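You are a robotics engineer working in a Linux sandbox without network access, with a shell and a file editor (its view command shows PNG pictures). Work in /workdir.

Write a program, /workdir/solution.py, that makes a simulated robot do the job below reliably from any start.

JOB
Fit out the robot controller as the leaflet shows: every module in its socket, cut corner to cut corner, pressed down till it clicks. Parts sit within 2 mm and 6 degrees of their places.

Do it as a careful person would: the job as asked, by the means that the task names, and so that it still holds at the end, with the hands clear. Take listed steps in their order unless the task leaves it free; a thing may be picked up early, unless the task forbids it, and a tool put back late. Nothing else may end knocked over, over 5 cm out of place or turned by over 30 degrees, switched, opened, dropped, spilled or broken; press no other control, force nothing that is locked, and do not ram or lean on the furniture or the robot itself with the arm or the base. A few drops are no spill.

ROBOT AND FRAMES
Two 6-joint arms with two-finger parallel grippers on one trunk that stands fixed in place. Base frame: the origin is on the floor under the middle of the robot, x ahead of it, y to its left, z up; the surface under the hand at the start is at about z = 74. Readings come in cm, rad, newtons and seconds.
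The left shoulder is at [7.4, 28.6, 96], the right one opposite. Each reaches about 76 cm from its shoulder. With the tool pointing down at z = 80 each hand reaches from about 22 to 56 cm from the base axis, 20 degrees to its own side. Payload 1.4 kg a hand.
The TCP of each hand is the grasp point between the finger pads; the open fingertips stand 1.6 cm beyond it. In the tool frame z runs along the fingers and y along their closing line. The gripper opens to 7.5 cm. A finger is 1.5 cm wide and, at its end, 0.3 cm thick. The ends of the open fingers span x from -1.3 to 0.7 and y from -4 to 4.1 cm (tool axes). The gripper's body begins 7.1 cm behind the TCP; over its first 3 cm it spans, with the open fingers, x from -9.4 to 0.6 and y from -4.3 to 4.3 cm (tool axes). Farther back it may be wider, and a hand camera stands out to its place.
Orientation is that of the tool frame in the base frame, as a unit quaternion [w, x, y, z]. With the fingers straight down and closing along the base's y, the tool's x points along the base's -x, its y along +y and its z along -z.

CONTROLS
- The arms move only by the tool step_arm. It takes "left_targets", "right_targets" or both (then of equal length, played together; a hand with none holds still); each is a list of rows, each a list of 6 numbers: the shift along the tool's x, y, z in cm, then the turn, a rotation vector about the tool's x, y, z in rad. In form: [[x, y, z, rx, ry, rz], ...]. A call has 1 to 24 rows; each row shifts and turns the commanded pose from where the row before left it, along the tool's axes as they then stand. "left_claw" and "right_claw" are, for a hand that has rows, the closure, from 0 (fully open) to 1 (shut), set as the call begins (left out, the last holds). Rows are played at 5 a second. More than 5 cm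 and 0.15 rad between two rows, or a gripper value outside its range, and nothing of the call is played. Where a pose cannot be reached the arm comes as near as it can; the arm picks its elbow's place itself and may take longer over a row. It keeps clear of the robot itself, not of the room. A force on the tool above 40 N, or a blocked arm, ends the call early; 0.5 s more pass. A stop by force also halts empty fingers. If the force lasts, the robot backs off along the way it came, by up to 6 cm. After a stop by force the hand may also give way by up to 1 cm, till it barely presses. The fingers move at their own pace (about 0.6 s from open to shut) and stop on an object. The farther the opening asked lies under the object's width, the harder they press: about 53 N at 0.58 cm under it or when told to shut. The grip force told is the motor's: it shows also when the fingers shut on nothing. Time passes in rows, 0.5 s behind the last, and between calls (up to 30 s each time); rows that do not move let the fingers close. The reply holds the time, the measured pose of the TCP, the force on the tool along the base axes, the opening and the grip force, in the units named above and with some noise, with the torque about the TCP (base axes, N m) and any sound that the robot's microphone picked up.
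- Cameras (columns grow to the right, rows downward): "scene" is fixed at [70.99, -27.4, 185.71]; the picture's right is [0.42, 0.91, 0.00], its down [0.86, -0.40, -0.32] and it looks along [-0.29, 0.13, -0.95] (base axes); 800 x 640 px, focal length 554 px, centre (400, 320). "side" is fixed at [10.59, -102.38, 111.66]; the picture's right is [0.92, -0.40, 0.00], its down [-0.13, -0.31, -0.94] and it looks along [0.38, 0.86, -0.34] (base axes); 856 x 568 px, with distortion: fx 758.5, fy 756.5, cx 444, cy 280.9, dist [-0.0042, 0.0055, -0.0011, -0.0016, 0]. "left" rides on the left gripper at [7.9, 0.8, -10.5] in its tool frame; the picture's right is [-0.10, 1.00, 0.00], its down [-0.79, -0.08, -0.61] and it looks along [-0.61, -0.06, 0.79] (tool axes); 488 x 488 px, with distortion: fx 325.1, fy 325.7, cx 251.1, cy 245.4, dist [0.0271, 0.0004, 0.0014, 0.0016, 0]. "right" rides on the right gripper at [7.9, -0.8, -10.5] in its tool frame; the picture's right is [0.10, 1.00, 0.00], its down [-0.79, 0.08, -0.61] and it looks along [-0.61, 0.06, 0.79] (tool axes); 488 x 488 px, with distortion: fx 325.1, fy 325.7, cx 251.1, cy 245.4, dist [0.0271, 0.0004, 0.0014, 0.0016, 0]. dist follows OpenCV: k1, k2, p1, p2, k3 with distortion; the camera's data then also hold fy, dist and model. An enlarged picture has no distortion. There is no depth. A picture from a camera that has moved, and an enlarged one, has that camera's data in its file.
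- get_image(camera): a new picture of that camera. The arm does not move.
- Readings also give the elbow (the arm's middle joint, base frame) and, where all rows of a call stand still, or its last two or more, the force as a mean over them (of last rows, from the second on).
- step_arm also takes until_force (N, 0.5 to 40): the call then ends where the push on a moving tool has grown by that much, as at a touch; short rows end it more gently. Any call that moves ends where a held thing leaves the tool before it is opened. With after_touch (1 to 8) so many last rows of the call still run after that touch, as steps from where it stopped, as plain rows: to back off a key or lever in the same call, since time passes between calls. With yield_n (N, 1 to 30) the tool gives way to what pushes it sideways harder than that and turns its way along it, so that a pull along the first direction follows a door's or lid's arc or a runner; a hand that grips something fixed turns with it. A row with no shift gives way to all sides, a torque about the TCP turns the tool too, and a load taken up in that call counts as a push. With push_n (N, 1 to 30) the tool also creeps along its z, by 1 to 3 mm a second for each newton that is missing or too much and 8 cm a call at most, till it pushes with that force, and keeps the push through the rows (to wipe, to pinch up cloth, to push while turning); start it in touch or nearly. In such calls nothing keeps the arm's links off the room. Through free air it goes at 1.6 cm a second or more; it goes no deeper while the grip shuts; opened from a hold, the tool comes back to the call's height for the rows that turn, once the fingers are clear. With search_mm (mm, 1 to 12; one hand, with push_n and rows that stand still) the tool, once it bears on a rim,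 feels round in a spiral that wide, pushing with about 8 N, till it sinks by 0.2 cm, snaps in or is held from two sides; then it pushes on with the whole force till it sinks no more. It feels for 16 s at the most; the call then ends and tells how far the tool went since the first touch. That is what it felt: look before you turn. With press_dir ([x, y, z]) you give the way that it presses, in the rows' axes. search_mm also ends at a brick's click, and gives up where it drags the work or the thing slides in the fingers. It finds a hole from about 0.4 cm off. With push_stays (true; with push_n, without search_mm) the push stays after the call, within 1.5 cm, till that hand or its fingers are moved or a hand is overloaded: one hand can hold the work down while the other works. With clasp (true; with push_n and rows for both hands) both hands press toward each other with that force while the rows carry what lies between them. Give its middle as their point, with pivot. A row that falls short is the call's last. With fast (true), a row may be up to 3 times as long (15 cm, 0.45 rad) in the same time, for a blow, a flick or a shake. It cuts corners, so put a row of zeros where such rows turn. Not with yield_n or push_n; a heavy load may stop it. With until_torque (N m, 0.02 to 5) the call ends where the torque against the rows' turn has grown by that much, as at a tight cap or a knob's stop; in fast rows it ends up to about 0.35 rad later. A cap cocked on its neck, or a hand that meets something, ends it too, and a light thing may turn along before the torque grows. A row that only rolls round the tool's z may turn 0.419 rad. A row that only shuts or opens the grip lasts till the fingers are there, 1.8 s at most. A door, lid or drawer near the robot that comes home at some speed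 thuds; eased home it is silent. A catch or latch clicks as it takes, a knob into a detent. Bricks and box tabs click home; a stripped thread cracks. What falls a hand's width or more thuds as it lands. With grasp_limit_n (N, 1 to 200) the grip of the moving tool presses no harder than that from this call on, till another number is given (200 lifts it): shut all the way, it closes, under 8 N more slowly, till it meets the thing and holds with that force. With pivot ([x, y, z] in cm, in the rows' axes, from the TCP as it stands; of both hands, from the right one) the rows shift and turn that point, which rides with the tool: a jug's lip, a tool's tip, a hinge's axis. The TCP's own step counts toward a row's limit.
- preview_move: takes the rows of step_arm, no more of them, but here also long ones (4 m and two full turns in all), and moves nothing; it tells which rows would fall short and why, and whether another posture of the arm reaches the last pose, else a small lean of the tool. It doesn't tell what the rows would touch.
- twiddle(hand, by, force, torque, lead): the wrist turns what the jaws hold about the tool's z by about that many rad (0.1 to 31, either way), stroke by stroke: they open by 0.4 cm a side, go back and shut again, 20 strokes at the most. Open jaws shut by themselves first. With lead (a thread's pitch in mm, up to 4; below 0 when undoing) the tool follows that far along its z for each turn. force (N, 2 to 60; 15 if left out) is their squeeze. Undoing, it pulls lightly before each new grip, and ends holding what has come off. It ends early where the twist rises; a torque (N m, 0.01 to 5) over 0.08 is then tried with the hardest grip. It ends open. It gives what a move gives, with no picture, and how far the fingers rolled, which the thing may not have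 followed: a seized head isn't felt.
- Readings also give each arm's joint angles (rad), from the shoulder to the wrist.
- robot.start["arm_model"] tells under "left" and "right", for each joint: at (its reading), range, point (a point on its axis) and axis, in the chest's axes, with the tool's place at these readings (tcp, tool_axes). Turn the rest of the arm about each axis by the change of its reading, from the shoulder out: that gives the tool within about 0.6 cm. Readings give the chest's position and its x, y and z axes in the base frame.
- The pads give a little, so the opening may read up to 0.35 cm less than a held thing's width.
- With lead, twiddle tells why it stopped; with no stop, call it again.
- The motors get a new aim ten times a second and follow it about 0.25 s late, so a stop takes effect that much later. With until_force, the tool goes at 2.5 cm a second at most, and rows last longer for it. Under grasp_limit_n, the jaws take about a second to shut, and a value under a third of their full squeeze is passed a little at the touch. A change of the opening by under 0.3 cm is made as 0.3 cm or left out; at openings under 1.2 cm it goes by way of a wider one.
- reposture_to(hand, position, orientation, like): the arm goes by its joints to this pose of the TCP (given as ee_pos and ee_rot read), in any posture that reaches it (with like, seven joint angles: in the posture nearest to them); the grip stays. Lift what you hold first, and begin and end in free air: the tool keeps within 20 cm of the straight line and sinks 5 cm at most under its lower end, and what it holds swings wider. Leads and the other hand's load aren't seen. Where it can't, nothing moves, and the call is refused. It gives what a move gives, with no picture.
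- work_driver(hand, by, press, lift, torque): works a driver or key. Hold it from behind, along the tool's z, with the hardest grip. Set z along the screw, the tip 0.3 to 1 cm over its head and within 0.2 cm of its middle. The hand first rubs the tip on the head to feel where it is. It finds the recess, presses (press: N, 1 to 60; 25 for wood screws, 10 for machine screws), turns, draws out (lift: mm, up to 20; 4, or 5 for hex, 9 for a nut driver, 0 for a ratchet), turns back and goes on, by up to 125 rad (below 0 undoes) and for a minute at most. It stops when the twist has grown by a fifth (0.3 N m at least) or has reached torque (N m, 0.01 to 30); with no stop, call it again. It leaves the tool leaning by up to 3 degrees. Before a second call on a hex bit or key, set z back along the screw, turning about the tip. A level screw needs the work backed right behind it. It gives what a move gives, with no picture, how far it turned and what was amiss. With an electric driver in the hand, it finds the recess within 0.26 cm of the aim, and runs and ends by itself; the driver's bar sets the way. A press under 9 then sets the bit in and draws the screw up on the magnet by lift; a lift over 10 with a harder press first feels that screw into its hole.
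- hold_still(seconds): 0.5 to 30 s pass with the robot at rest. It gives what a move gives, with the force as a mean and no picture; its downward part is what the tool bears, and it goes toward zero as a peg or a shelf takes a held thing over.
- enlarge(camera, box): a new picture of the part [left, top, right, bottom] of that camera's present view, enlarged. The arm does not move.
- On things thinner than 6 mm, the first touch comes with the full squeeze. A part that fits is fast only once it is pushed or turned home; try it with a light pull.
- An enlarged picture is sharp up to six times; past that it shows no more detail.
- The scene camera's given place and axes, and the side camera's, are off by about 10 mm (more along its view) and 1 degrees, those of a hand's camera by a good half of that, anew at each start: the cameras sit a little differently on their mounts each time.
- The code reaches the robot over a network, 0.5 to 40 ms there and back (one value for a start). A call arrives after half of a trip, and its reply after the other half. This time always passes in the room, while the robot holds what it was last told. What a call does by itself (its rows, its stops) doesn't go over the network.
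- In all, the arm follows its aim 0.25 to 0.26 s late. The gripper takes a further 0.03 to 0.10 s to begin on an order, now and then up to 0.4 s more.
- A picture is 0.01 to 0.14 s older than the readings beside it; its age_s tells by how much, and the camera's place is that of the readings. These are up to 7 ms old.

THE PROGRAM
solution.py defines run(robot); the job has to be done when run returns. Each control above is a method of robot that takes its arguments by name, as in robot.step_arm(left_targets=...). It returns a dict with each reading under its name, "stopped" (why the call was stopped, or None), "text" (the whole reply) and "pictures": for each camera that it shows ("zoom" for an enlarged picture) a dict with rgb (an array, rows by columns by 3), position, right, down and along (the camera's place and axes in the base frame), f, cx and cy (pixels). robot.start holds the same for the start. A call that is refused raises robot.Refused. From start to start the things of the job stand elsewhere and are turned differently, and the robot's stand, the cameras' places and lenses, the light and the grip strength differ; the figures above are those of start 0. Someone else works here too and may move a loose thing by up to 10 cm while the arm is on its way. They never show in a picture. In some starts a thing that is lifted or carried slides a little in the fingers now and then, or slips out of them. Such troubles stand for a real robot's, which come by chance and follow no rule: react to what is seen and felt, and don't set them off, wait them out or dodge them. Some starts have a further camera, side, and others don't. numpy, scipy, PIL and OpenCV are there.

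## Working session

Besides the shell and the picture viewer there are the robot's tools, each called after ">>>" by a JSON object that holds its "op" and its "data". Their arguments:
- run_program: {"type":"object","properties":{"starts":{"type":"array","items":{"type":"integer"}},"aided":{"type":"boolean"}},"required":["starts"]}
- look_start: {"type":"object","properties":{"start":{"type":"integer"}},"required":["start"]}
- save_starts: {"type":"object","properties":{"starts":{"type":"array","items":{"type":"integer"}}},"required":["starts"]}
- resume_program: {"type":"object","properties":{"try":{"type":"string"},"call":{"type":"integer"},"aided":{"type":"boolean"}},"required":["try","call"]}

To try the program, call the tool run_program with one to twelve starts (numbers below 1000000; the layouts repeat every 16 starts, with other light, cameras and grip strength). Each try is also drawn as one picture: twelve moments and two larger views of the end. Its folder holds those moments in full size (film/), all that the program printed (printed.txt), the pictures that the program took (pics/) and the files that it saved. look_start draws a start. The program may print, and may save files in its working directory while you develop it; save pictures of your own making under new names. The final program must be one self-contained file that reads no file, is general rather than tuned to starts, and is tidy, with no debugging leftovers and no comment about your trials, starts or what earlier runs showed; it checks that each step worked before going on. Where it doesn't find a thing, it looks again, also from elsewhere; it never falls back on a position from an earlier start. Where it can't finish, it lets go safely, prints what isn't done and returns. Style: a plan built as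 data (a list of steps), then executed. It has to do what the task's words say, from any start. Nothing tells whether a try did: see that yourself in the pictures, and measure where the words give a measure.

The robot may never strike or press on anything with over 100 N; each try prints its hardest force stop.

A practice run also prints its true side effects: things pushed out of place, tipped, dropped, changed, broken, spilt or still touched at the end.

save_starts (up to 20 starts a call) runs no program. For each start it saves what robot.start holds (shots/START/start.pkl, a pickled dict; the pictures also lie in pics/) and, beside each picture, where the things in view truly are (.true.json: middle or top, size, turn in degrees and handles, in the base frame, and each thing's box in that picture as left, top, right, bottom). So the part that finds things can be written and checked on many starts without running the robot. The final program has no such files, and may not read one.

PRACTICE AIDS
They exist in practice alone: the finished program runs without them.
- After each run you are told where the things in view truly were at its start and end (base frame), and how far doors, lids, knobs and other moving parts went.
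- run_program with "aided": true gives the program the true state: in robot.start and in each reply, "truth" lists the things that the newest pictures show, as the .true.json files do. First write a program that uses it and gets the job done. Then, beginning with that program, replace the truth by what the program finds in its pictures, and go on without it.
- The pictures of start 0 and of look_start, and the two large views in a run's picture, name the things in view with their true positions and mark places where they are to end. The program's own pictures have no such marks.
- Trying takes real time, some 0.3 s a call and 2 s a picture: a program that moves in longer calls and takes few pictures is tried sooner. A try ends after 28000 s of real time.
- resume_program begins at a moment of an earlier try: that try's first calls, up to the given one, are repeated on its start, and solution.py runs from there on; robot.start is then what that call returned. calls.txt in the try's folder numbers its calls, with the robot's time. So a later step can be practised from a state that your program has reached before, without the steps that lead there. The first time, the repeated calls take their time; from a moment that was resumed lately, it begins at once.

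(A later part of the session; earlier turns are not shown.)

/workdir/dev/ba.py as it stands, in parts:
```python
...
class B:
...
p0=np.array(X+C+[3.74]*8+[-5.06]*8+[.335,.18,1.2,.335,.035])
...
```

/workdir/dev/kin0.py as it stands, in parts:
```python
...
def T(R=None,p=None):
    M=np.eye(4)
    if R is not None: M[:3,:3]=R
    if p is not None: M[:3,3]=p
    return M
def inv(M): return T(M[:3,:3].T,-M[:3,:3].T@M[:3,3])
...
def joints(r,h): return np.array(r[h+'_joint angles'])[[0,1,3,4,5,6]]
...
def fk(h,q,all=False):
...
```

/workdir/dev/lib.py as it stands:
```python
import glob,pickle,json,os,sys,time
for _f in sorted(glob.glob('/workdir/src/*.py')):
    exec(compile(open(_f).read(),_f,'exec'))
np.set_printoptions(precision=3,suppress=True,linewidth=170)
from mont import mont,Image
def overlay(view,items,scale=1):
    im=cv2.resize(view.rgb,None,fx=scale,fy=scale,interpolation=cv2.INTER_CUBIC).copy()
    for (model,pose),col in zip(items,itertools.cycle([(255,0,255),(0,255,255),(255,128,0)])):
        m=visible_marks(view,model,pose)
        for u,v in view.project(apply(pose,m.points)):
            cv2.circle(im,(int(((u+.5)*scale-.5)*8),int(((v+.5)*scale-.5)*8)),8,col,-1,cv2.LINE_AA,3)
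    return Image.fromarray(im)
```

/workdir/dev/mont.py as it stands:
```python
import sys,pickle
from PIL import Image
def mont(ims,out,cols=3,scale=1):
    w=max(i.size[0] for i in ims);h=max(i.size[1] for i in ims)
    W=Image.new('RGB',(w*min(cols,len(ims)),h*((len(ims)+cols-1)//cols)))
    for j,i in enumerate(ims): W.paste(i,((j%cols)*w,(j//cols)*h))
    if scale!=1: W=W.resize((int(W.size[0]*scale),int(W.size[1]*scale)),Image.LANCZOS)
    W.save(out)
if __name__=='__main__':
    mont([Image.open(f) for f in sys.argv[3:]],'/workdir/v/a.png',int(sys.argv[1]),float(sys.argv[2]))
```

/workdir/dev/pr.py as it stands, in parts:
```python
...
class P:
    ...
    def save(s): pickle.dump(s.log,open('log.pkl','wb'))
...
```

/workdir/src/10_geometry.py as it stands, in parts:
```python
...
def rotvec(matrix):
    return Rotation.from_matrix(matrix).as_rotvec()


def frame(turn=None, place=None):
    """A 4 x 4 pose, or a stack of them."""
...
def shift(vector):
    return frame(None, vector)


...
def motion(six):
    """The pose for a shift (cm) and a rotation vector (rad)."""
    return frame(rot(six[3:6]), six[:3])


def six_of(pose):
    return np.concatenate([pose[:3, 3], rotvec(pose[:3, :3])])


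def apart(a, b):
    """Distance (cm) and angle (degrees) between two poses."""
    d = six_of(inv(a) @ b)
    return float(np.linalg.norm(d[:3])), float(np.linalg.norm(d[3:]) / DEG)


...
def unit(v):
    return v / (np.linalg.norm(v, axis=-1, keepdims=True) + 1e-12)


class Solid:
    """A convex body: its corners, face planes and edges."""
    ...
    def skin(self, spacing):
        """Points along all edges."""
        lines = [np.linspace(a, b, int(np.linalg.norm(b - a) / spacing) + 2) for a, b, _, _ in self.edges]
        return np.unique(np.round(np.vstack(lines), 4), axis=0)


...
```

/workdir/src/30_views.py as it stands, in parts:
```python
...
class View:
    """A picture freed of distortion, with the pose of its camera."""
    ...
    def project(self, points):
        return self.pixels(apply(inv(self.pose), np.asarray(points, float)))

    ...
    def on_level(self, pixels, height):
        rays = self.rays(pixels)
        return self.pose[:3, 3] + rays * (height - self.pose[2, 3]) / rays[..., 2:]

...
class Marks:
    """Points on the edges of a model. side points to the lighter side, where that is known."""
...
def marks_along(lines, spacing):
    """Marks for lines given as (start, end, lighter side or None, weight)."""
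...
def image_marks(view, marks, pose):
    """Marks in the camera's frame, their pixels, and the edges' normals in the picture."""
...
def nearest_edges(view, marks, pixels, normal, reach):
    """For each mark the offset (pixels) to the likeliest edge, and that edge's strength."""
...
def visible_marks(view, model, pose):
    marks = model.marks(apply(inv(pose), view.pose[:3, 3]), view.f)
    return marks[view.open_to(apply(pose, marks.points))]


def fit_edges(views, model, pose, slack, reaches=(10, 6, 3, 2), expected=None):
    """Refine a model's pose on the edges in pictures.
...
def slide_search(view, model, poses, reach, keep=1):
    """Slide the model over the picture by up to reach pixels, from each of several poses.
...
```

View /workdir/v/a.png

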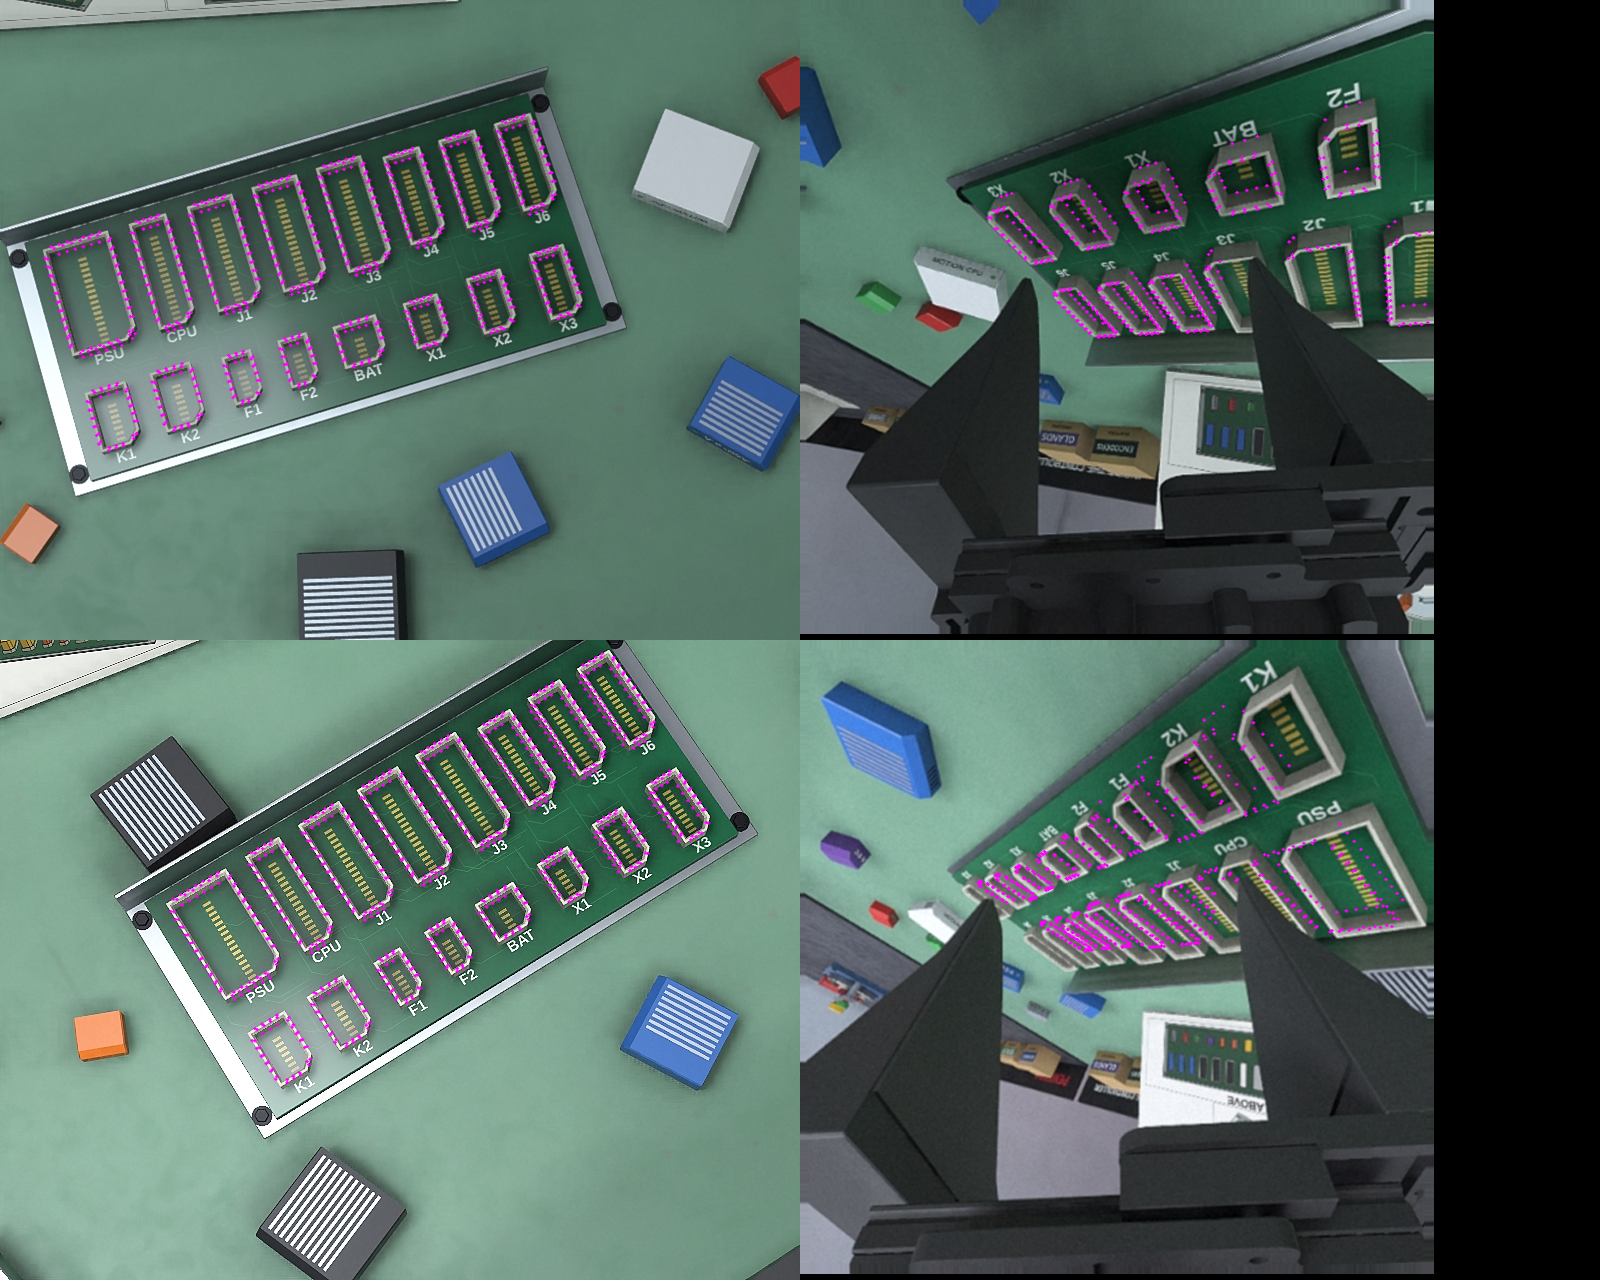

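```bash
cd /workdir/dev; cat > ba2.py <<'E'
from ba import *
import kin0
def blockers(tool): return [(box([-9.5,-7,-14],[1,7,-6.8]),tool,0)]+[(Solid([(x,s*y,z) for x,y,z in[(.7,3.6,1.7),(-1.4,3.6,1.7),(.7,4.2,1.7),(-1.4,4.2,1.7),(.7,3.6,-7),(-7,3.6,-7),(.7,6.5,-7),(-7,6.5,-7)]]),tool,.6) for s in(1,-1)]
if __name__=='__main__':
    F=pickle.load(open('fits.pkl','rb'));V=[]
    for st in F:
        L={e['n']:e for e in pickle.load(open(f'/workdir/runs/004_start{st}/log.pkl','rb'))}
        for n,pose,sup,cnt in F[st]:
            e=L[n]
            if sup>.59 and e['tag']!='back':
                v=View(e['pic'])
                if e['cam']!='scene': v.blockers=blockers(kin0.pose(e['state'],e['cam']))
                V.append([v,pose,e['cam']=='scene'])
        del L
    print(len(V));p=p0.copy()
    for it in range(8):
        b=B(p);J=np.stack([(B(p+np.eye(len(p))[k]*.01,b.counts).m.points-b.m.points)/.01 for k in range(len(p))],-1)
        A=np.eye(len(p))*1e-0;g=np.zeros(len(p));sup=[]
        for item in V:
            v,pose,sc=item
            r=fit_edges([v],b,pose,[3,3,3,.1,.1,.1],(3,2));item[1]=pose=r.pose;sup.append(r.support)
            m=visible_marks(v,b,pose);seen,px,nm=image_marks(v,m,pose)
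            miss,stg=nearest_edges(v,m,px,nm,3 if it<4 else 2)
            sl=np.column_stack([nm,-np.sum(nm*seen[:,:2],1)/seen[:,2]]);sl=(sl*v.f/seen[:,2:])@(inv(v.pose)@pose)[:3,:3]
            Jp=np.hstack([sl,np.cross(m.points,sl)]);Jm=np.einsum('ni,nik->nk',sl,J[m.lines])
            w=np.clip((stg-.015)/.06,0,1)/(1+(miss/1.5)**2)**2*(v.f/seen[:,2]>22)*(3 if sc else 1)
            if w.sum()<30: continue
            H=np.linalg.inv(Jp.T@(Jp*w[:,None])+np.eye(6)*1e-3);Cc=Jp.T@(Jm*w[:,None])
            A+=Jm.T@(Jm*w[:,None])-Cc.T@H@Cc;g+=Jm.T@(w*miss)-Cc.T@H@(Jp.T@(w*miss))
        p=p+np.linalg.solve(A,g);print(np.mean(sup),p[48:])
    print(p[:16],p[16:32],p[32:48],sep='\n');np.save('board.npy',p)
E
python3 ba2.py
```

```text
87
0.6683519784061653 [0.352 0.167 1.229 0.334 0.041]
0.7395699184086297 [0.353 0.166 1.256 0.326 0.05 ]
0.74197720853884 [0.352 0.166 1.26  0.325 0.051]
0.7419714541690378 [0.352 0.166 1.258 0.325 0.051]
0.7420731968100678 [0.353 0.166 1.257 0.326 0.05 ]
0.7419771716066441 [0.352 0.166 1.258 0.325 0.051]
0.7419044943968176 [0.352 0.166 1.258 0.325 0.051]
0.742287582377768 [0.352 0.166 1.259 0.325 0.051]
[-14.98   -9.784  -5.287  -0.591   4.105   8.499  12.593  16.687 -15.78  -11.182  -6.586  -2.589   1.806   6.601  11.293  15.986]
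[0.602 0.6   0.6   0.599 0.594 0.591 0.587 0.583 0.601 0.601 0.491 0.492 0.594 0.51  0.465 0.494]
[ 3.742  3.742  3.742  3.741  3.74   3.739  3.739  3.737 -5.062 -5.061 -5.06  -5.06  -5.06  -5.065 -5.052 -5.06 ]
```

```bash
cd /workdir/dev; cat > em.py <<'E'
from ba2 import *
p=np.array([-15.0,-9.8,-5.3,-.6,4.1,8.5,12.6,16.7,-15.8,-11.2,-6.6,-2.6,1.8,6.6,11.3,16.0]+[.6]*10+[.49,.49,.6,.5,.5,.5]+[3.74]*8+[-5.06]*8+[.35,.17,1.25,.33,.05])
b=B(p)
F=pickle.load(open('fits.pkl','rb'));OUT={}
for st in F:
    L={e['n']:e for e in pickle.load(open(f'/workdir/runs/004_start{st}/log.pkl','rb'))}
    for h in('left','right'):
        rows=[]
        for n,pose,sup,cnt in F[st]:
            e=L[n]
            if e['cam']!=h: continue
            v=View(e['pic']);tool=kin0.pose(e['state'],h);v.blockers=blockers(tool)
            r=fit_edges([v],b,pose,[3,3,3,.1,.1,.1],(5,3,2,2));rows.append([e,v,r,tool])
        top=np.percentile([r[2].support for r in rows],90)
        for rep in range(2):
          good=[r for r in rows if r[2].support>.82*top]
          for r in rows:
            if r[2].support>.88*top: continue
            for g in sorted(good,key=lambda g:apart(g[3],r[3])[1])[:4]:
                for sc,ps in slide_search(r[1],b,[g[2].pose],40,2):
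                    q=fit_edges([r[1]],b,ps,[3,3,3,.1,.1,.1],(8,8,5,3,2,2))
                    if q.support>r[2].support: r[2]=q
        print(st,h,top,np.sort([r[2].support for r in rows])[:12])
        OUT[st,h]=[dict(n=e['n'],tag=e['tag'],q=kin0.joints(e['state'],h),tool=tool,cam=v.pose,board=r.pose,sup=r.support/top,cmd=e['cmd'][h],spread=r.spread) for e,v,r,tool in rows]
pickle.dump(OUT,open('em.pkl','wb'))
E
python3 em.py; cat > em2.py <<'E'
from lib import *
import kin0
O=pickle.load(open('em.pkl','rb'))
for (st,h),R in O.items():
    R=[r for r in R if r['sup']>.8]
    print(st,h,len(R))
    if st==12 and h=='left':
        for r in R[:26]: print(r['n'],r['tag'],r['q'],r['board'][:3,3],rotvec(r['board'][:3,:3]@rot([0,0,np.pi/2]))/DEG)
    X0=inv(R[0]['tool'])@R[0]['cam']
    def res(x,mode):
        Bd=frame(rot([0,0,x[3]-np.pi/2]),x[:3]);X=X0@motion(x[4:10]);o=[]
        for r in R:
            q=r['q']+x[10:16]*mode
            d=six_of(inv(kin0.fk(h,q)@X)@Bd@inv(r['board'])@r['cam']);o.append(d*[1,1,1,20,20,20])
        return np.concatenate(o+[x[4:]*.01])
    for mode in(0,1):
        s=least_squares(res,np.r_[50,0,76,0,np.zeros(12)],args=(mode,),loss='soft_l1',f_scale=.2)
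        r=s.fun[:-12].reshape(-1,6)/[1,1,1,20*DEG,20*DEG,20*DEG]
        print('  rms',r.std(0),'B',s.x[:3],s.x[3]/DEG,'X',s.x[4:7],s.x[7:10]/DEG,'dq',s.x[10:]/DEG)
E
python3 em2.py
```

```text
12 left 0.7541497207752709 [0.625 0.646 0.649 0.649 0.651 0.652 0.662 0.667 0.668 0.669 0.67  0.671]
12 right 0.624890151221843 [0.487 0.508 0.509 0.521 0.521 0.523 0.524 0.526 0.527 0.528 0.528 0.529]
6 left 0.6994921552968574 [0.59  0.594 0.608 0.615 0.622 0.622 0.634 0.638 0.641 0.641 0.646 0.646]
6 right 0.7053832636751787 [0.551 0.571 0.587 0.591 0.592 0.595 0.599 0.606 0.609 0.615 0.617 0.622]
3 left 0.7052007316917989 [0.558 0.575 0.576 0.584 0.592 0.593 0.594 0.595 0.596 0.596 0.601 0.601]
3 right 0.7002256041093846 [0.587 0.595 0.63  0.63  0.632 0.633 0.635 0.638 0.639 0.64  0.641 0.641]
12 left 57
25 cal [0.115 0.705 1.265 1.145 1.14  1.14 ] [53.989  4.871 75.283] [-1.349  6.643  0.884]
27 cal [0.283 0.995 0.74  1.337 1.347 0.822] [53.29   6.075 74.445] [0.456 8.44  0.633]
29 cal [0.129 0.356 2.089 0.185 1.141 0.286] [57.708  4.877 75.773] [-1.59   3.608  0.222]
31 cal [0.374 0.937 0.871 1.302 1.297 1.086] [53.657  6.343 74.542] [0.813 7.605 0.836]
33 cal [0.449 0.209 2.023 0.442 1.511 0.553] [54.549  6.41  72.761] [1.29  6.388 0.136]
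35 cal [0.478 0.888 1.086 0.89  1.311 0.18 ] [55.352  6.314 74.612] [1.058 6.493 0.233]
38 back [0.473 0.901 1.115 0.874 1.309 0.173] [55.53   6.206 74.675] [0.871 6.455 0.31 ]
41 back [0.478 0.888 1.094 0.885 1.309 0.18 ] [55.57   6.493 74.66 ] [1.017 6.422 0.501]
44 back [0.475 0.89  1.094 0.885 1.307 0.175] [55.45   6.24  74.653] [0.957 6.49  0.25 ]
47 back [0.48  0.909 1.089 0.888 1.311 0.18 ] [55.635  6.463 74.693] [0.978 6.43  0.507]
50 back [0.478 0.892 1.087 0.89  1.311 0.18 ] [55.546  6.465 74.649] [0.974 6.412 0.464]
53 back [0.478 0.909 1.094 0.885 1.311 0.18 ] [55.664  6.441 74.678] [0.961 6.432 0.528]
55 cal [0.229 0.464 1.773 0.503 1.204 0.789] [54.555  5.576 73.81 ] [-0.527  6.671  0.366]
57 cal [0.817 0.773 1.197 0.791 1.848 1.335] [55.465  7.952 74.672] [3.176 5.434 0.588]
59 cal [0.567 0.517 1.613 0.73  1.916 1.312] [54.685  7.372 73.724] [2.095 6.259 0.681]
61 cal [ 0.337  0.794  1.215  1.103  1.124 -1.246] [55.172  5.449 74.844] [0.026 6.894 0.961]
63 cal [ 0.241  0.147  2.004  0.532  1.141 -0.332] [54.282  5.414 73.24 ] [-0.332  6.759  0.335]
65 cal [0.454 0.565 1.756 0.386 1.405 1.506] [54.831  6.104 73.469] [1.108 6.424 0.156]
68 back [0.45  0.576 1.751 0.384 1.405 1.504] [54.848  6.09  73.509] [1.045 6.364 0.145]
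71 back [0.452 0.565 1.751 0.382 1.405 1.504] [54.825  6.14  73.51 ] [1.075 6.387 0.15 ]
74 back [0.454 0.564 1.747 0.387 1.405 1.504] [54.799  6.12  73.513] [1.121 6.41  0.118]
76 cal [ 0.188  0.737  1.213  1.239  1.1   -1.805] [54.785  4.785 75.282] [-1.073  7.092  1.116]
78 cal [ 0.44   0.737  1.154  1.005  1.054 -0.086] [54.642  6.107 74.524] [0.828 6.592 0.472]
80 cal [0.25  0.583 1.613 0.623 0.969 0.269] [54.836  5.496 74.205] [-0.541  6.77   0.526]
82 cal [0.791 0.4   1.78  0.574 1.881 1.581] [55.109  7.887 73.425] [3.339 5.712 0.372]
84 cal [0.415 0.808 1.208 0.735 1.079 1.086] [54.845  6.09  74.474] [0.846 6.356 0.089]
  rms [0.505 0.421 0.396 2.217 3.072 3.207] B [56.889  5.98  76.774] -0.7299189464245112 X [ 0.032  0.64  -0.574] [-3.838 -1.595  2.106] dq [0. 0. 0. 0. 0. 0.]
  rms [0.085 0.215 0.22  0.451 0.271 0.233] B [57.27   2.451 75.981] -2.298757597660995 X [-0.001  0.29  -0.294] [ 0.114 -1.295  1.898] dq [ 3.323  0.393 -0.305 -6.488  1.966  2.233]
12 right 56
  rms [0.363 0.254 0.264 1.143 2.289 1.432] B [54.517  5.16  76.384] 0.29734556764254244 X [-0.533 -0.296  0.305] [ 2.168  0.475 -3.649] dq [0. 0. 0. 0. 0. 0.]
  rms [0.137 0.207 0.087 0.242 0.261 0.434] B [56.925 -0.175 76.511] -5.6060237801157315 X [-0.012  0.053  0.278] [ 0.207  0.078 -0.933] dq [-5.407 -0.168  1.146  2.673  0.521 -1.972]
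6 left 57
  rms [0.339 0.333 0.451 2.44  3.074 2.492] B [49.799 -5.806 75.827] 0.7245253624488794 X [-0.259  0.167  1.827] [ 4.073  4.243 -2.011] dq [0. 0. 0. 0. 0. 0.]
  rms [0.147 0.199 0.117 0.314 0.245 0.295] B [50.808 -1.76  76.907] 4.0732455632423346 X [0.061 0.675 1.417] [ 0.369  1.241 -1.277] dq [-4.218  0.038 -0.523  6.052  1.359  0.405]
6 right 56
  rms [0.314 0.25  0.3   1.441 1.562 1.48 ] B [50.    -4.726 76.066] 0.9981277332320573 X [-0.52  -0.646  0.44 ] [ 2.19   1.258 -1.524] dq [0. 0. 0. 0. 0. 0.]
  rms [0.091 0.081 0.075 0.238 0.194 0.131] B [48.904 -4.868 76.456] 0.5318759351856421 X [ 0.001 -0.441  0.332] [-0.224  0.125  0.617] dq [ 0.872 -0.196  0.442  2.836  1.581 -1.046]
3 left 56
  rms [0.278 0.41  0.462 2.128 1.527 1.31 ] B [ 49.712 -10.12   76.613] -1.959520297956479 X [0.926 0.5   0.053] [0.858 0.102 1.889] dq [0. 0. 0. 0. 0. 0.]
  rms [0.159 0.239 0.24  0.297 0.525 0.421] B [53.408 -5.645 76.154] 5.369929042534815 X [0.027 0.351 0.306] [ 0.102  1.811 -2.562] dq [-4.322  0.01   0.595  0.789  3.636 -1.961]
3 right 57
  rms [0.227 0.321 0.221 1.415 1.263 0.961] B [50.238 -9.678 76.489] 0.5815497829723593 X [ 1.145 -0.493 -0.522] [ 1.564 -0.42  -0.906] dq [0. 0. 0. 0. 0. 0.]
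  rms [0.08  0.125 0.087 0.163 0.189 0.166] B [ 49.871 -10.529  76.323] -0.7030275975386573 X [ 0.043 -0.438 -0.746] [ 0.568  3.261 -3.889] dq [-0.254  0.149  0.763  0.959  1.75   5.61 ]
```

```bash
cd /workdir
cat > src/35_models.py <<'E'

# ---------------------------------------------------------------- the things of the job
# A module's axes: x through its thickness, y along its length, z up from its foot.
# Its cut corner is at (+x, -y), and so is that of each socket in the board's axes.

TABLE = 74.0
RIM_HEIGHT, SOCKET_DEPTH = 2.05, 1.25


def outline(width, length, cut, grow=0.0):
    cut, x, y = cut + grow * (2 - math.sqrt(2)), width / 2 + grow, length / 2 + grow
    return np.array([(-x, -y, 0), (x - cut, -y, 0), (x, cut - y, 0), (x, y, 0), (-x, y, 0)])


class Kind:
    """A type of module: its shape and its looks."""

    def __init__(self, name, size, cut, colour, fins=0, foot=0.1, head=0.1):
        self.name, self.size, self.cut, self.colour = name, np.array(size, float), cut, colour
        width, length, height = size
        rings = [(-foot, -height / 2), (0, foot - height / 2), (0, height / 2 - head), (-head, height / 2)]
        self.shape = Solid(np.vstack([outline(width, length, cut, grow) + z * EZ for grow, z in rings]))
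        self.body = Solid(np.vstack([outline(width, length, cut) + z * EZ for z in (-height / 2, height / 2)]))
        self.skin = self.body.skin(0.7)
        lines = [(a, b, None, 1) for a, b, _, _ in self.shape.edges]
        faces = [(i, j) for _, _, i, j in self.shape.edges]
        self.all_marks = marks_along(lines, max(size) / 22)
        self.beside = np.array(faces)[self.all_marks.lines]
        upright = np.abs(self.shape.normals[:, 2])
        self.bevelled = ((upright > 0.1) & (upright < 0.9))[self.beside].any(1)

    def marks(self, eye, focal):
        marks = self.all_marks
        facing = np.einsum("nk,njk->nj", unit(eye - marks.points), self.shape.normals[self.beside])
        front, back = facing.max(1), facing.min(1)
        weights = np.where(back < 0, 1.0, np.where(self.bevelled, 0.2, 0.6))
        weights = weights * (front > 0) * ((back < 0) | (back > 0.08))
        marks = Marks(marks.points, marks.ways, marks.sides, weights, marks.lines)
        return marks[weights > 0]


PSU = Kind("power supply", (4.0, 7.2, 6.4), 0.6, "grey")
CPU = Kind("processor module", (2.0, 7.2, 6.4), 0.6, "white")
LARGE_AMP = Kind("large amplifier", (2.6, 7.2, 7.0), 0.6, "black", fins=10)
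SMALL_AMP = Kind("small amplifier", (2.0, 6.0, 5.6), 0.6, "blue", fins=8)
RELAY = Kind("safety relay", (2.2, 3.6, 4.2), 0.6, "yellow")
FUSE = Kind("fuse carrier", (1.4, 2.8, 3.2), 0.49, "orange")
BATTERY = Kind("backup battery", (2.4, 2.4, 4.0), 0.6, "purple")
GREEN = Kind("green terminal block", (1.8, 2.7, 3.0), 0.5, "green")
RED = Kind("red terminal block", (1.8, 3.4, 3.0), 0.5, "red")
GREY = Kind("grey terminal block", (1.8, 4.2, 3.0), 0.5, "grey")
KINDS = (PSU, CPU, LARGE_AMP, SMALL_AMP, RELAY, FUSE, BATTERY, GREEN, RED, GREY)

# The board's axes: x along its rows, y toward its back wall, the origin at the height of the sockets' rims.
BACK_ROW, FRONT_ROW = 3.74, -5.06
SOCKETS = {
    "PSU": (PSU, -15.0, BACK_ROW), "CPU": (CPU, -9.8, BACK_ROW),
    "J1": (LARGE_AMP, -5.3, BACK_ROW), "J2": (LARGE_AMP, -0.6, BACK_ROW), "J3": (LARGE_AMP, 4.1, BACK_ROW),
    "J4": (SMALL_AMP, 8.5, BACK_ROW), "J5": (SMALL_AMP, 12.6, BACK_ROW), "J6": (SMALL_AMP, 16.7, BACK_ROW),
    "K1": (RELAY, -15.8, FRONT_ROW), "K2": (RELAY, -11.2, FRONT_ROW),
    "F1": (FUSE, -6.6, FRONT_ROW), "F2": (FUSE, -2.6, FRONT_ROW), "BAT": (BATTERY, 1.8, FRONT_ROW),
    "X1": (GREEN, 6.6, FRONT_ROW), "X2": (RED, 11.3, FRONT_ROW), "X3": (GREY, 16.0, FRONT_ROW),
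}


def seat_of(socket):
    """The pose of a module that is home in this socket, in the board's axes."""
    kind, x, y = SOCKETS[socket]
    return shift((x, y, kind.size[2] / 2 - SOCKET_DEPTH))


class BoardModel:
    """The edges of the sockets: both sides of the light rim, and the feet of the walls."""

    RINGS = ((0.35, 0, -1, 1.0), (0.17, 0, 1, 1.0), (0.33, -SOCKET_DEPTH, -1, 0.5), (0.05, -SOCKET_DEPTH, 1, 0.5))

    def __init__(self):
        lines, notes = [], []
        for kind, x, y in SOCKETS.values():
            for ring, (grow, z, lighter, weight) in enumerate(self.RINGS):
                corners = outline(*kind.size[:2], kind.cut, grow) + (x, y, z)
                for a, b in zip(corners, np.roll(corners, -1, 0)):
                    outward = unit(np.cross(b - a, EZ))
                    lines.append((a, b, outward * lighter, weight))
                    notes.append((ring, *outward, x, y, *kind.size[:2] / 2))
        self.all_marks = marks_along(lines, 0.6)
        self.notes = np.array(notes)[self.all_marks.lines]

    def marks(self, eye, focal):
        ring, outward, middle, half = self.notes[:, 0], self.notes[:, 1:4], self.notes[:, 4:6], self.notes[:, 6:]
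        sight = eye - self.all_marks.points
        facing = np.sum(unit(sight) * outward, 1)
        at_rim = self.all_marks.points + sight * SOCKET_DEPTH / np.maximum(sight[:, 2:], 0.1)
        beyond = (np.abs(at_rim[:, :2] - middle) - half).max(1)
        clear = ((ring < 2) | ((ring == 2) & (facing > 0.2) & (beyond < 1.4))
                 | ((ring == 3) & (facing < -0.2) & (beyond < -0.1)))
        scale = focal / np.linalg.norm(sight, axis=1) * np.sqrt(1 - facing ** 2)
        return self.all_marks[clear & (scale > 5)]


BOARD = BoardModel()
E
cd dev; cat > m1.py <<'E'
from lib import *
K={k.name:k for k in KINDS}
LIE=rot([0,-np.pi/2,0])
OUT={}
for st in(12,6,3):
    L=pickle.load(open(f'/workdir/runs/004_start{st}/log.pkl','rb'));tr=pickle.load(open(f'/workdir/runs/004_start{st}/truth.pkl','rb'))
    vs=[View(e['pic']) for e in L if e['tag']=='mod' and 'pic' in e];bv=[View(e['pic']) for e in L if e['tag']=='board']
    f=slide_search(bv[0],BOARD,[frame(rot([0,0,(-90+a)*DEG]),[50,0,76]) for a in np.arange(-20,20,1.5)],170)
    r=fit_edges(bv[:1],BOARD,f[0][1],[3,3,3,.02,.02,.1],(6,4,2,2));rb=fit_edges(bv,BOARD,r.pose,[3,3,3,.05,.05,.1],(4,2,2))
    lev=frame(rot([0,0,np.arctan2(rb.pose[1,0],rb.pose[0,0])]),[*rb.pose[:2,3],TABLE+RIM_HEIGHT]);corr=lev@inv(rb.pose)
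    res=[];ims=[]
    for t,v in zip(tr,vs):
        v.pose=corr@v.pose;k=K[t['name']];best=[]
        for q in range(4):
            ps=frame(rot([0,0,(t['yaw']+90*q)*DEG])@LIE,t['centre'])
            s=slide_search(v,k,[ps],90)[0][1]
            s[:3,3]=v.on_level(v.project(s[:3,3]),t['centre'][2])
            r=fit_edges([v],k,s,[.001,1,1,.1,.001,.001],(8,5,3,2));best.append((r.support,q,r.pose))
        best.sort(key=lambda x:-x[0]);res.append(best[0][2]);ims.append(overlay(v,[(k,best[0][2])]).crop((150,70,650,570)))
        if st==12:print(t['name'],[(round(b[0],2),b[1]) for b in best],best[0][2][:3,3]-t['centre'])
    A=np.array([p[:2,3] for p in res]);Bt=np.array([t['centre'][:2] for t in tr])
    s=least_squares(lambda x:(x[3]*(A-lev[:2,3])@rot([0,0,x[2]])[:2,:2].T+lev[:2,3]+x[:2]-Bt).ravel(),[0,0,0,1],loss='soft_l1',f_scale=.05)
    true=frame(rot([0,0,s.x[2]])@lev[:3,:3],lev[:3,3]+[*s.x[:2],0])
    print(st,s.x,s.fun.std(),six_of(true)[:3],six_of(true)[5]/DEG);OUT[st]=(true,[true@inv(lev)@p for p in res])
    if st==12: mont(ims,'/workdir/v/a.png',6,.55)
pickle.dump(OUT,open('trueboard.pkl','wb'))
E
python3 m1.py
```

```text
power supply [(0.1, 3), (0.06, 0), (0.05, 2), (0.05, 1)] [ 0.704  1.436 -0.   ]
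processor module [(0.16, 0), (0.15, 3), (0.11, 1), (0.1, 2)] [-0.701 -0.397 -0.   ]
large amplifier [(0.14, 1), (0.14, 3), (0.14, 2), (0.13, 0)] [-0.457 -0.774  0.   ]
small amplifier [(0.19, 3), (0.17, 1), (0.16, 2), (0.15, 0)] [-0.496 -0.729 -0.   ]
large amplifier [(0.15, 3), (0.14, 0), (0.14, 2), (0.13, 1)] [-1.802  0.753  0.   ]
small amplifier [(0.19, 1), (0.18, 3), (0.18, 0), (0.15, 2)] [-0.884 -0.744  0.   ]
large amplifier [(0.15, 2), (0.15, 0), (0.15, 1), (0.15, 3)] [-1.093  0.219  0.   ]
small amplifier [(0.18, 3), (0.17, 1), (0.14, 0), (0.12, 2)] [-0.592 -0.144 -0.   ]
safety relay [(0.27, 3), (0.22, 1), (0.16, 0), (0.16, 2)] [-1.58  -0.206 -0.   ]
fuse carrier [(0.44, 3), (0.3, 2), (0.29, 0), (0.26, 1)] [-1.326 -0.154 -0.   ]
safety relay [(0.23, 3), (0.21, 1), (0.16, 0), (0.13, 2)] [-1.333 -0.595  0.   ]
fuse carrier [(0.36, 3), (0.29, 1), (0.24, 0), (0.22, 2)] [-1.245 -0.286 -0.   ]
backup battery [(0.93, 3), (0.54, 1), (0.27, 2), (0.17, 0)] [-0.33   0.046 -0.   ]
green terminal block [(0.23, 2), (0.22, 0), (0.18, 3), (0.18, 1)] [-0.517  0.139 -0.   ]
red terminal block [(0.17, 3), (0.16, 2), (0.16, 0), (0.14, 1)] [-0.883  0.438 -0.   ]
grey terminal block [(0.13, 3), (0.11, 2), (0.1, 1), (0.09, 0)] [-1.299  0.14   0.   ]
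12 [ 1.01   0.087 -0.011  1.002] 0.5925507971585234 [55.396  5.077 76.05 ] -89.91977529194997
6 [-2.306  0.352 -0.006  1.005] 0.46127021582968936 [51.195 -5.392 76.05 ] -90.1023323250172
3 [ 1.276  1.276 -0.012  1.004] 0.8033826482714505 [ 50.429 -10.021  76.05 ] -89.94388025375308
```

View /workdir/v/a.png

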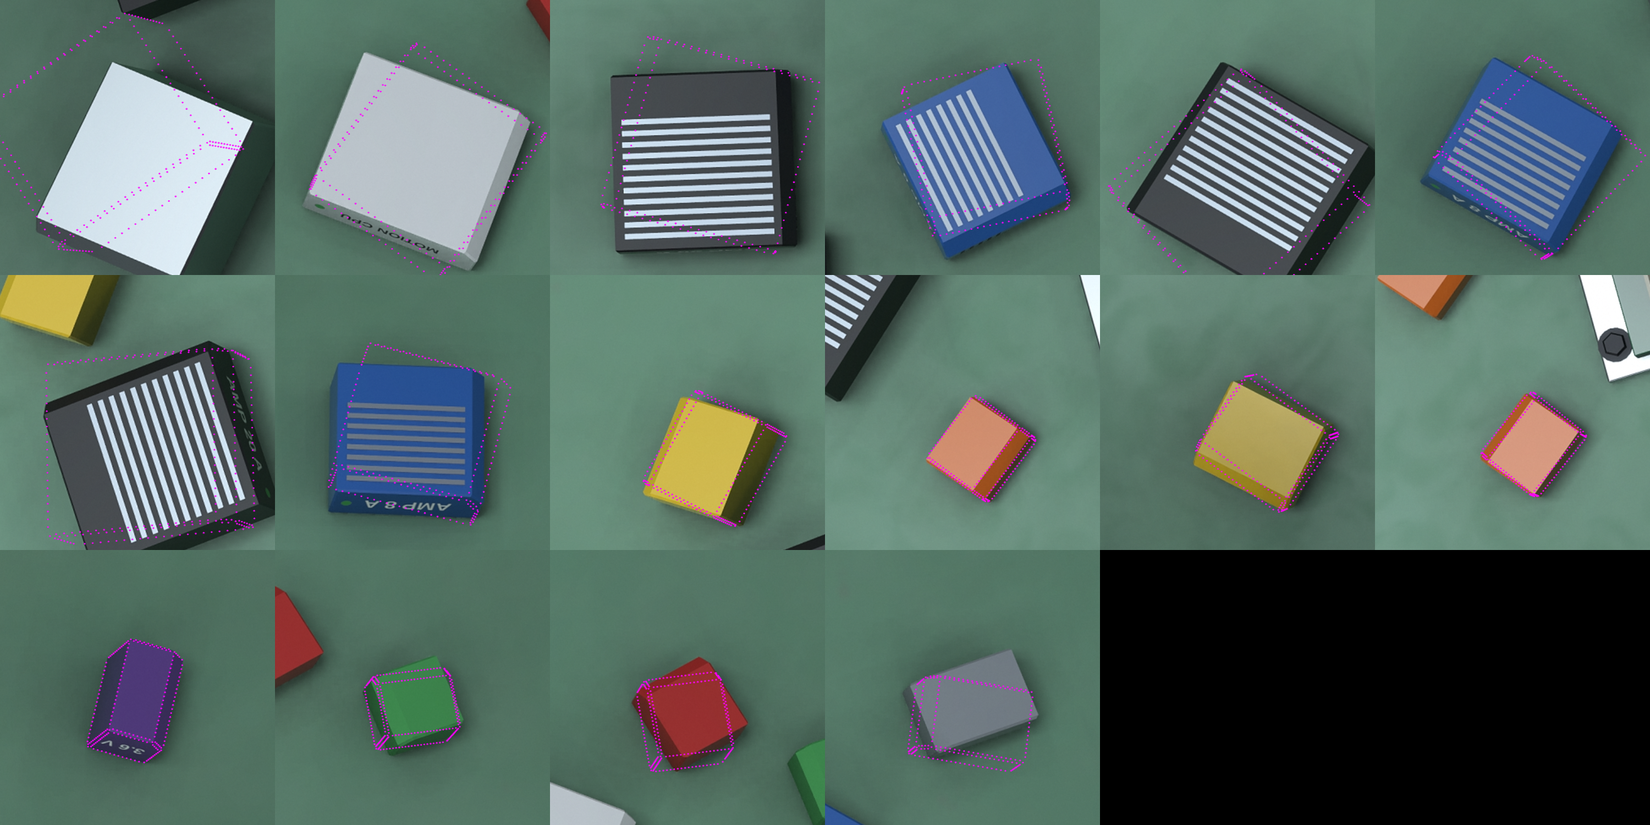

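```bash
cd /workdir/dev; python3 - <<'E'
s=open('m1.py').read()
s=s.replace("""        for q in range(4):
            ps=frame(rot([0,0,(t['yaw']+90*q)*DEG])@LIE,t['centre'])
            s=slide_search(v,k,[ps],90)[0][1]
""","""        s0=slide_search(v,k,[frame(rot([0,0,a*DEG])@LIE,t['centre']) for a in range(0,360,4)],90)[0][1]
        for q in range(4):
            ps=frame(rot([0,0,90*q*DEG])@s0[:3,:3],s0[:3,3])
            s=slide_search(v,k,[ps],20)[0][1]
""").replace("if st==12:print","print").replace("if st==12: mont","if st==6: mont")
open('m1.py','w').write(s)
E
time python3 m1.py | cut -c1-110
```

```text
power supply [(0.8, 0), (0.54, 2), (0.34, 3), (0.3, 1)] [-1.671 -0.199 -0.   ]
processor module [(0.77, 0), (0.65, 2), (0.39, 1), (0.33, 3)] [-0.667  0.067 -0.   ]
large amplifier [(0.76, 0), (0.68, 2), (0.41, 3), (0.3, 1)] [-1.047 -0.322 -0.   ]
small amplifier [(0.77, 0), (0.72, 2), (0.49, 1), (0.41, 3)] [-0.899 -0.192 -0.   ]
large amplifier [(0.77, 1), (0.64, 0), (0.58, 3), (0.57, 2)] [-1.514  0.014 -0.   ]
small amplifier [(0.92, 0), (0.64, 2), (0.37, 1), (0.32, 3)] [-0.716 -0.118 -0.   ]
large amplifier [(0.74, 0), (0.55, 2), (0.52, 3), (0.44, 1)] [-1.634 -0.098 -0.   ]
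small amplifier [(0.88, 0), (0.47, 2), (0.43, 1), (0.41, 3)] [-0.704  0.451 -0.   ]
safety relay [(0.83, 0), (0.53, 2), (0.32, 1), (0.28, 3)] [-1.673 -0.032 -0.   ]
fuse carrier [(0.91, 0), (0.59, 2), (0.38, 3), (0.3, 1)] [-1.34  -0.098  0.   ]
safety relay [(0.94, 0), (0.6, 2), (0.28, 3), (0.26, 1)] [-1.367 -0.445  0.   ]
fuse carrier [(0.88, 0), (0.57, 2), (0.38, 3), (0.31, 1)] [-1.286 -0.228 -0.   ]
backup battery [(0.93, 0), (0.54, 2), (0.13, 3), (0.11, 1)] [-0.331  0.046 -0.   ]
green terminal block [(0.82, 0), (0.57, 2), (0.4, 1), (0.37, 3)] [-0.494  0.092 -0.   ]
red terminal block [(0.81, 0), (0.56, 2), (0.39, 3), (0.38, 1)] [-0.648  0.163  0.   ]
grey terminal block [(0.82, 0), (0.34, 2), (0.3, 1), (0.3, 3)] [-0.566 -0.11   0.   ]
12 [ 1.059 -0.005 -0.013  1.003] 0.031407872034878534 [55.446  4.984 76.05 ] -90.0060973297855
power supply [(0.41, 0), (0.36, 2), (0.19, 3), (0.17, 1)] [ 2.179 -1.033 -0.   ]
processor module [(0.46, 2), (0.45, 0), (0.41, 1), (0.28, 3)] [ 2.644 -0.449 -0.   ]
large amplifier [(0.5, 2), (0.41, 0), (0.31, 3), (0.26, 1)] [ 2.478 -0.818 -0.   ]
small amplifier [(0.53, 0), (0.43, 2), (0.42, 3), (0.35, 1)] [ 2.819 -0.17  -0.   ]
large amplifier [(0.37, 3), (0.36, 1), (0.33, 0), (0.31, 2)] [ 1.063 -0.814  0.   ]
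small amplifier [(0.45, 3), (0.36, 0), (0.35, 1), (0.33, 2)] [ 2.331  0.942 -0.   ]
large amplifier [(0.49, 1), (0.43, 3), (0.32, 2), (0.31, 0)] [ 1.712 -1.358 -0.   ]
small amplifier [(0.6, 0), (0.54, 2), (0.42, 1), (0.41, 3)] [ 2.843  0.056 -0.   ]
safety relay [(0.55, 3), (0.35, 0), (0.22, 1), (0.19, 2)] [ 2.267 -0.716 -0.   ]
fuse carrier [(0.5, 0), (0.32, 3), (0.3, 1), (0.3, 2)] [ 2.632 -0.7   -0.   ]
safety relay [(0.48, 0), (0.31, 1), (0.21, 3), (0.21, 2)] [ 2.431 -0.872  0.   ]
fuse carrier [(0.39, 2), (0.36, 0), (0.26, 3), (0.25, 1)] [ 2.669 -0.689 -0.   ]
backup battery [(0.16, 0), (0.16, 2), (0.13, 3), (0.12, 1)] [ 2.926 -0.165  0.   ]
green terminal block [(0.39, 0), (0.28, 3), (0.23, 2), (0.2, 1)] [ 2.976 -0.25  -0.   ]
red terminal block [(0.4, 2), (0.38, 3), (0.34, 0), (0.27, 1)] [ 2.925 -0.039 -0.   ]
grey terminal block [(0.35, 3), (0.3, 1), (0.29, 2), (0.24, 0)] [ 2.672 -0.684 -0.   ]
6 [-2.632  0.476 -0.004  1.009] 0.4238728238676033 [50.868 -5.269 76.05 ] -90.00902544376817
power supply [(0.81, 0), (0.53, 2), (0.31, 1), (0.31, 3)] [-1.941 -1.376 -0.   ]
processor module [(0.95, 0), (0.63, 2), (0.6, 3), (0.49, 1)] [-1.026 -1.562  0.   ]
large amplifier [(0.7, 2), (0.52, 0), (0.4, 1), (0.36, 3)] [-1.998 -1.589 -0.   ]
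small amplifier [(0.91, 0), (0.63, 2), (0.41, 1), (0.39, 3)] [-0.77  -1.512 -0.   ]
large amplifier [(0.73, 3), (0.57, 0), (0.51, 1), (0.43, 2)] [-2.07  -1.413 -0.   ]
small amplifier [(0.92, 0), (0.62, 2), (0.42, 1), (0.4, 3)] [-0.984 -0.966 -0.   ]
large amplifier [(0.75, 0), (0.58, 3), (0.54, 2), (0.49, 1)] [-1.737 -1.338 -0.   ]
small amplifier [(0.89, 0), (0.51, 2), (0.38, 1), (0.34, 3)] [-0.724 -1.229 -0.   ]
safety relay [(0.87, 0), (0.52, 2), (0.43, 3), (0.38, 1)] [-1.859 -1.716 -0.   ]
fuse carrier [(0.95, 0), (0.61, 2), (0.36, 1), (0.3, 3)] [-1.848 -1.434 -0.   ]
safety relay [(0.9, 0), (0.48, 2), (0.41, 3), (0.37, 1)] [-1.715 -1.383 -0.   ]
fuse carrier [(0.82, 0), (0.46, 2), (0.37, 3), (0.31, 1)] [-1.609 -1.589  0.   ]
backup battery [(0.86, 0), (0.52, 2), (0.13, 1), (0.13, 3)] [-0.925 -1.132  0.   ]
green terminal block [(0.85, 0), (0.53, 2), (0.45, 3), (0.31, 1)] [-1.394 -1.566 -0.   ]
red terminal block [(0.83, 0), (0.6, 2), (0.57, 3), (0.54, 1)] [-0.598 -0.963  0.   ]
grey terminal block [(0.16, 0), (0.12, 2), (0.08, 3), (0.08, 1)] [0.573 2.341 0.   ]
3 [ 1.307  1.317 -0.014  1.004] 0.6775301956015755 [50.461 -9.98  76.05 ] -90.036638757817
real	0m44.138s
user	0m42.777s
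sys	0m1.468s
```

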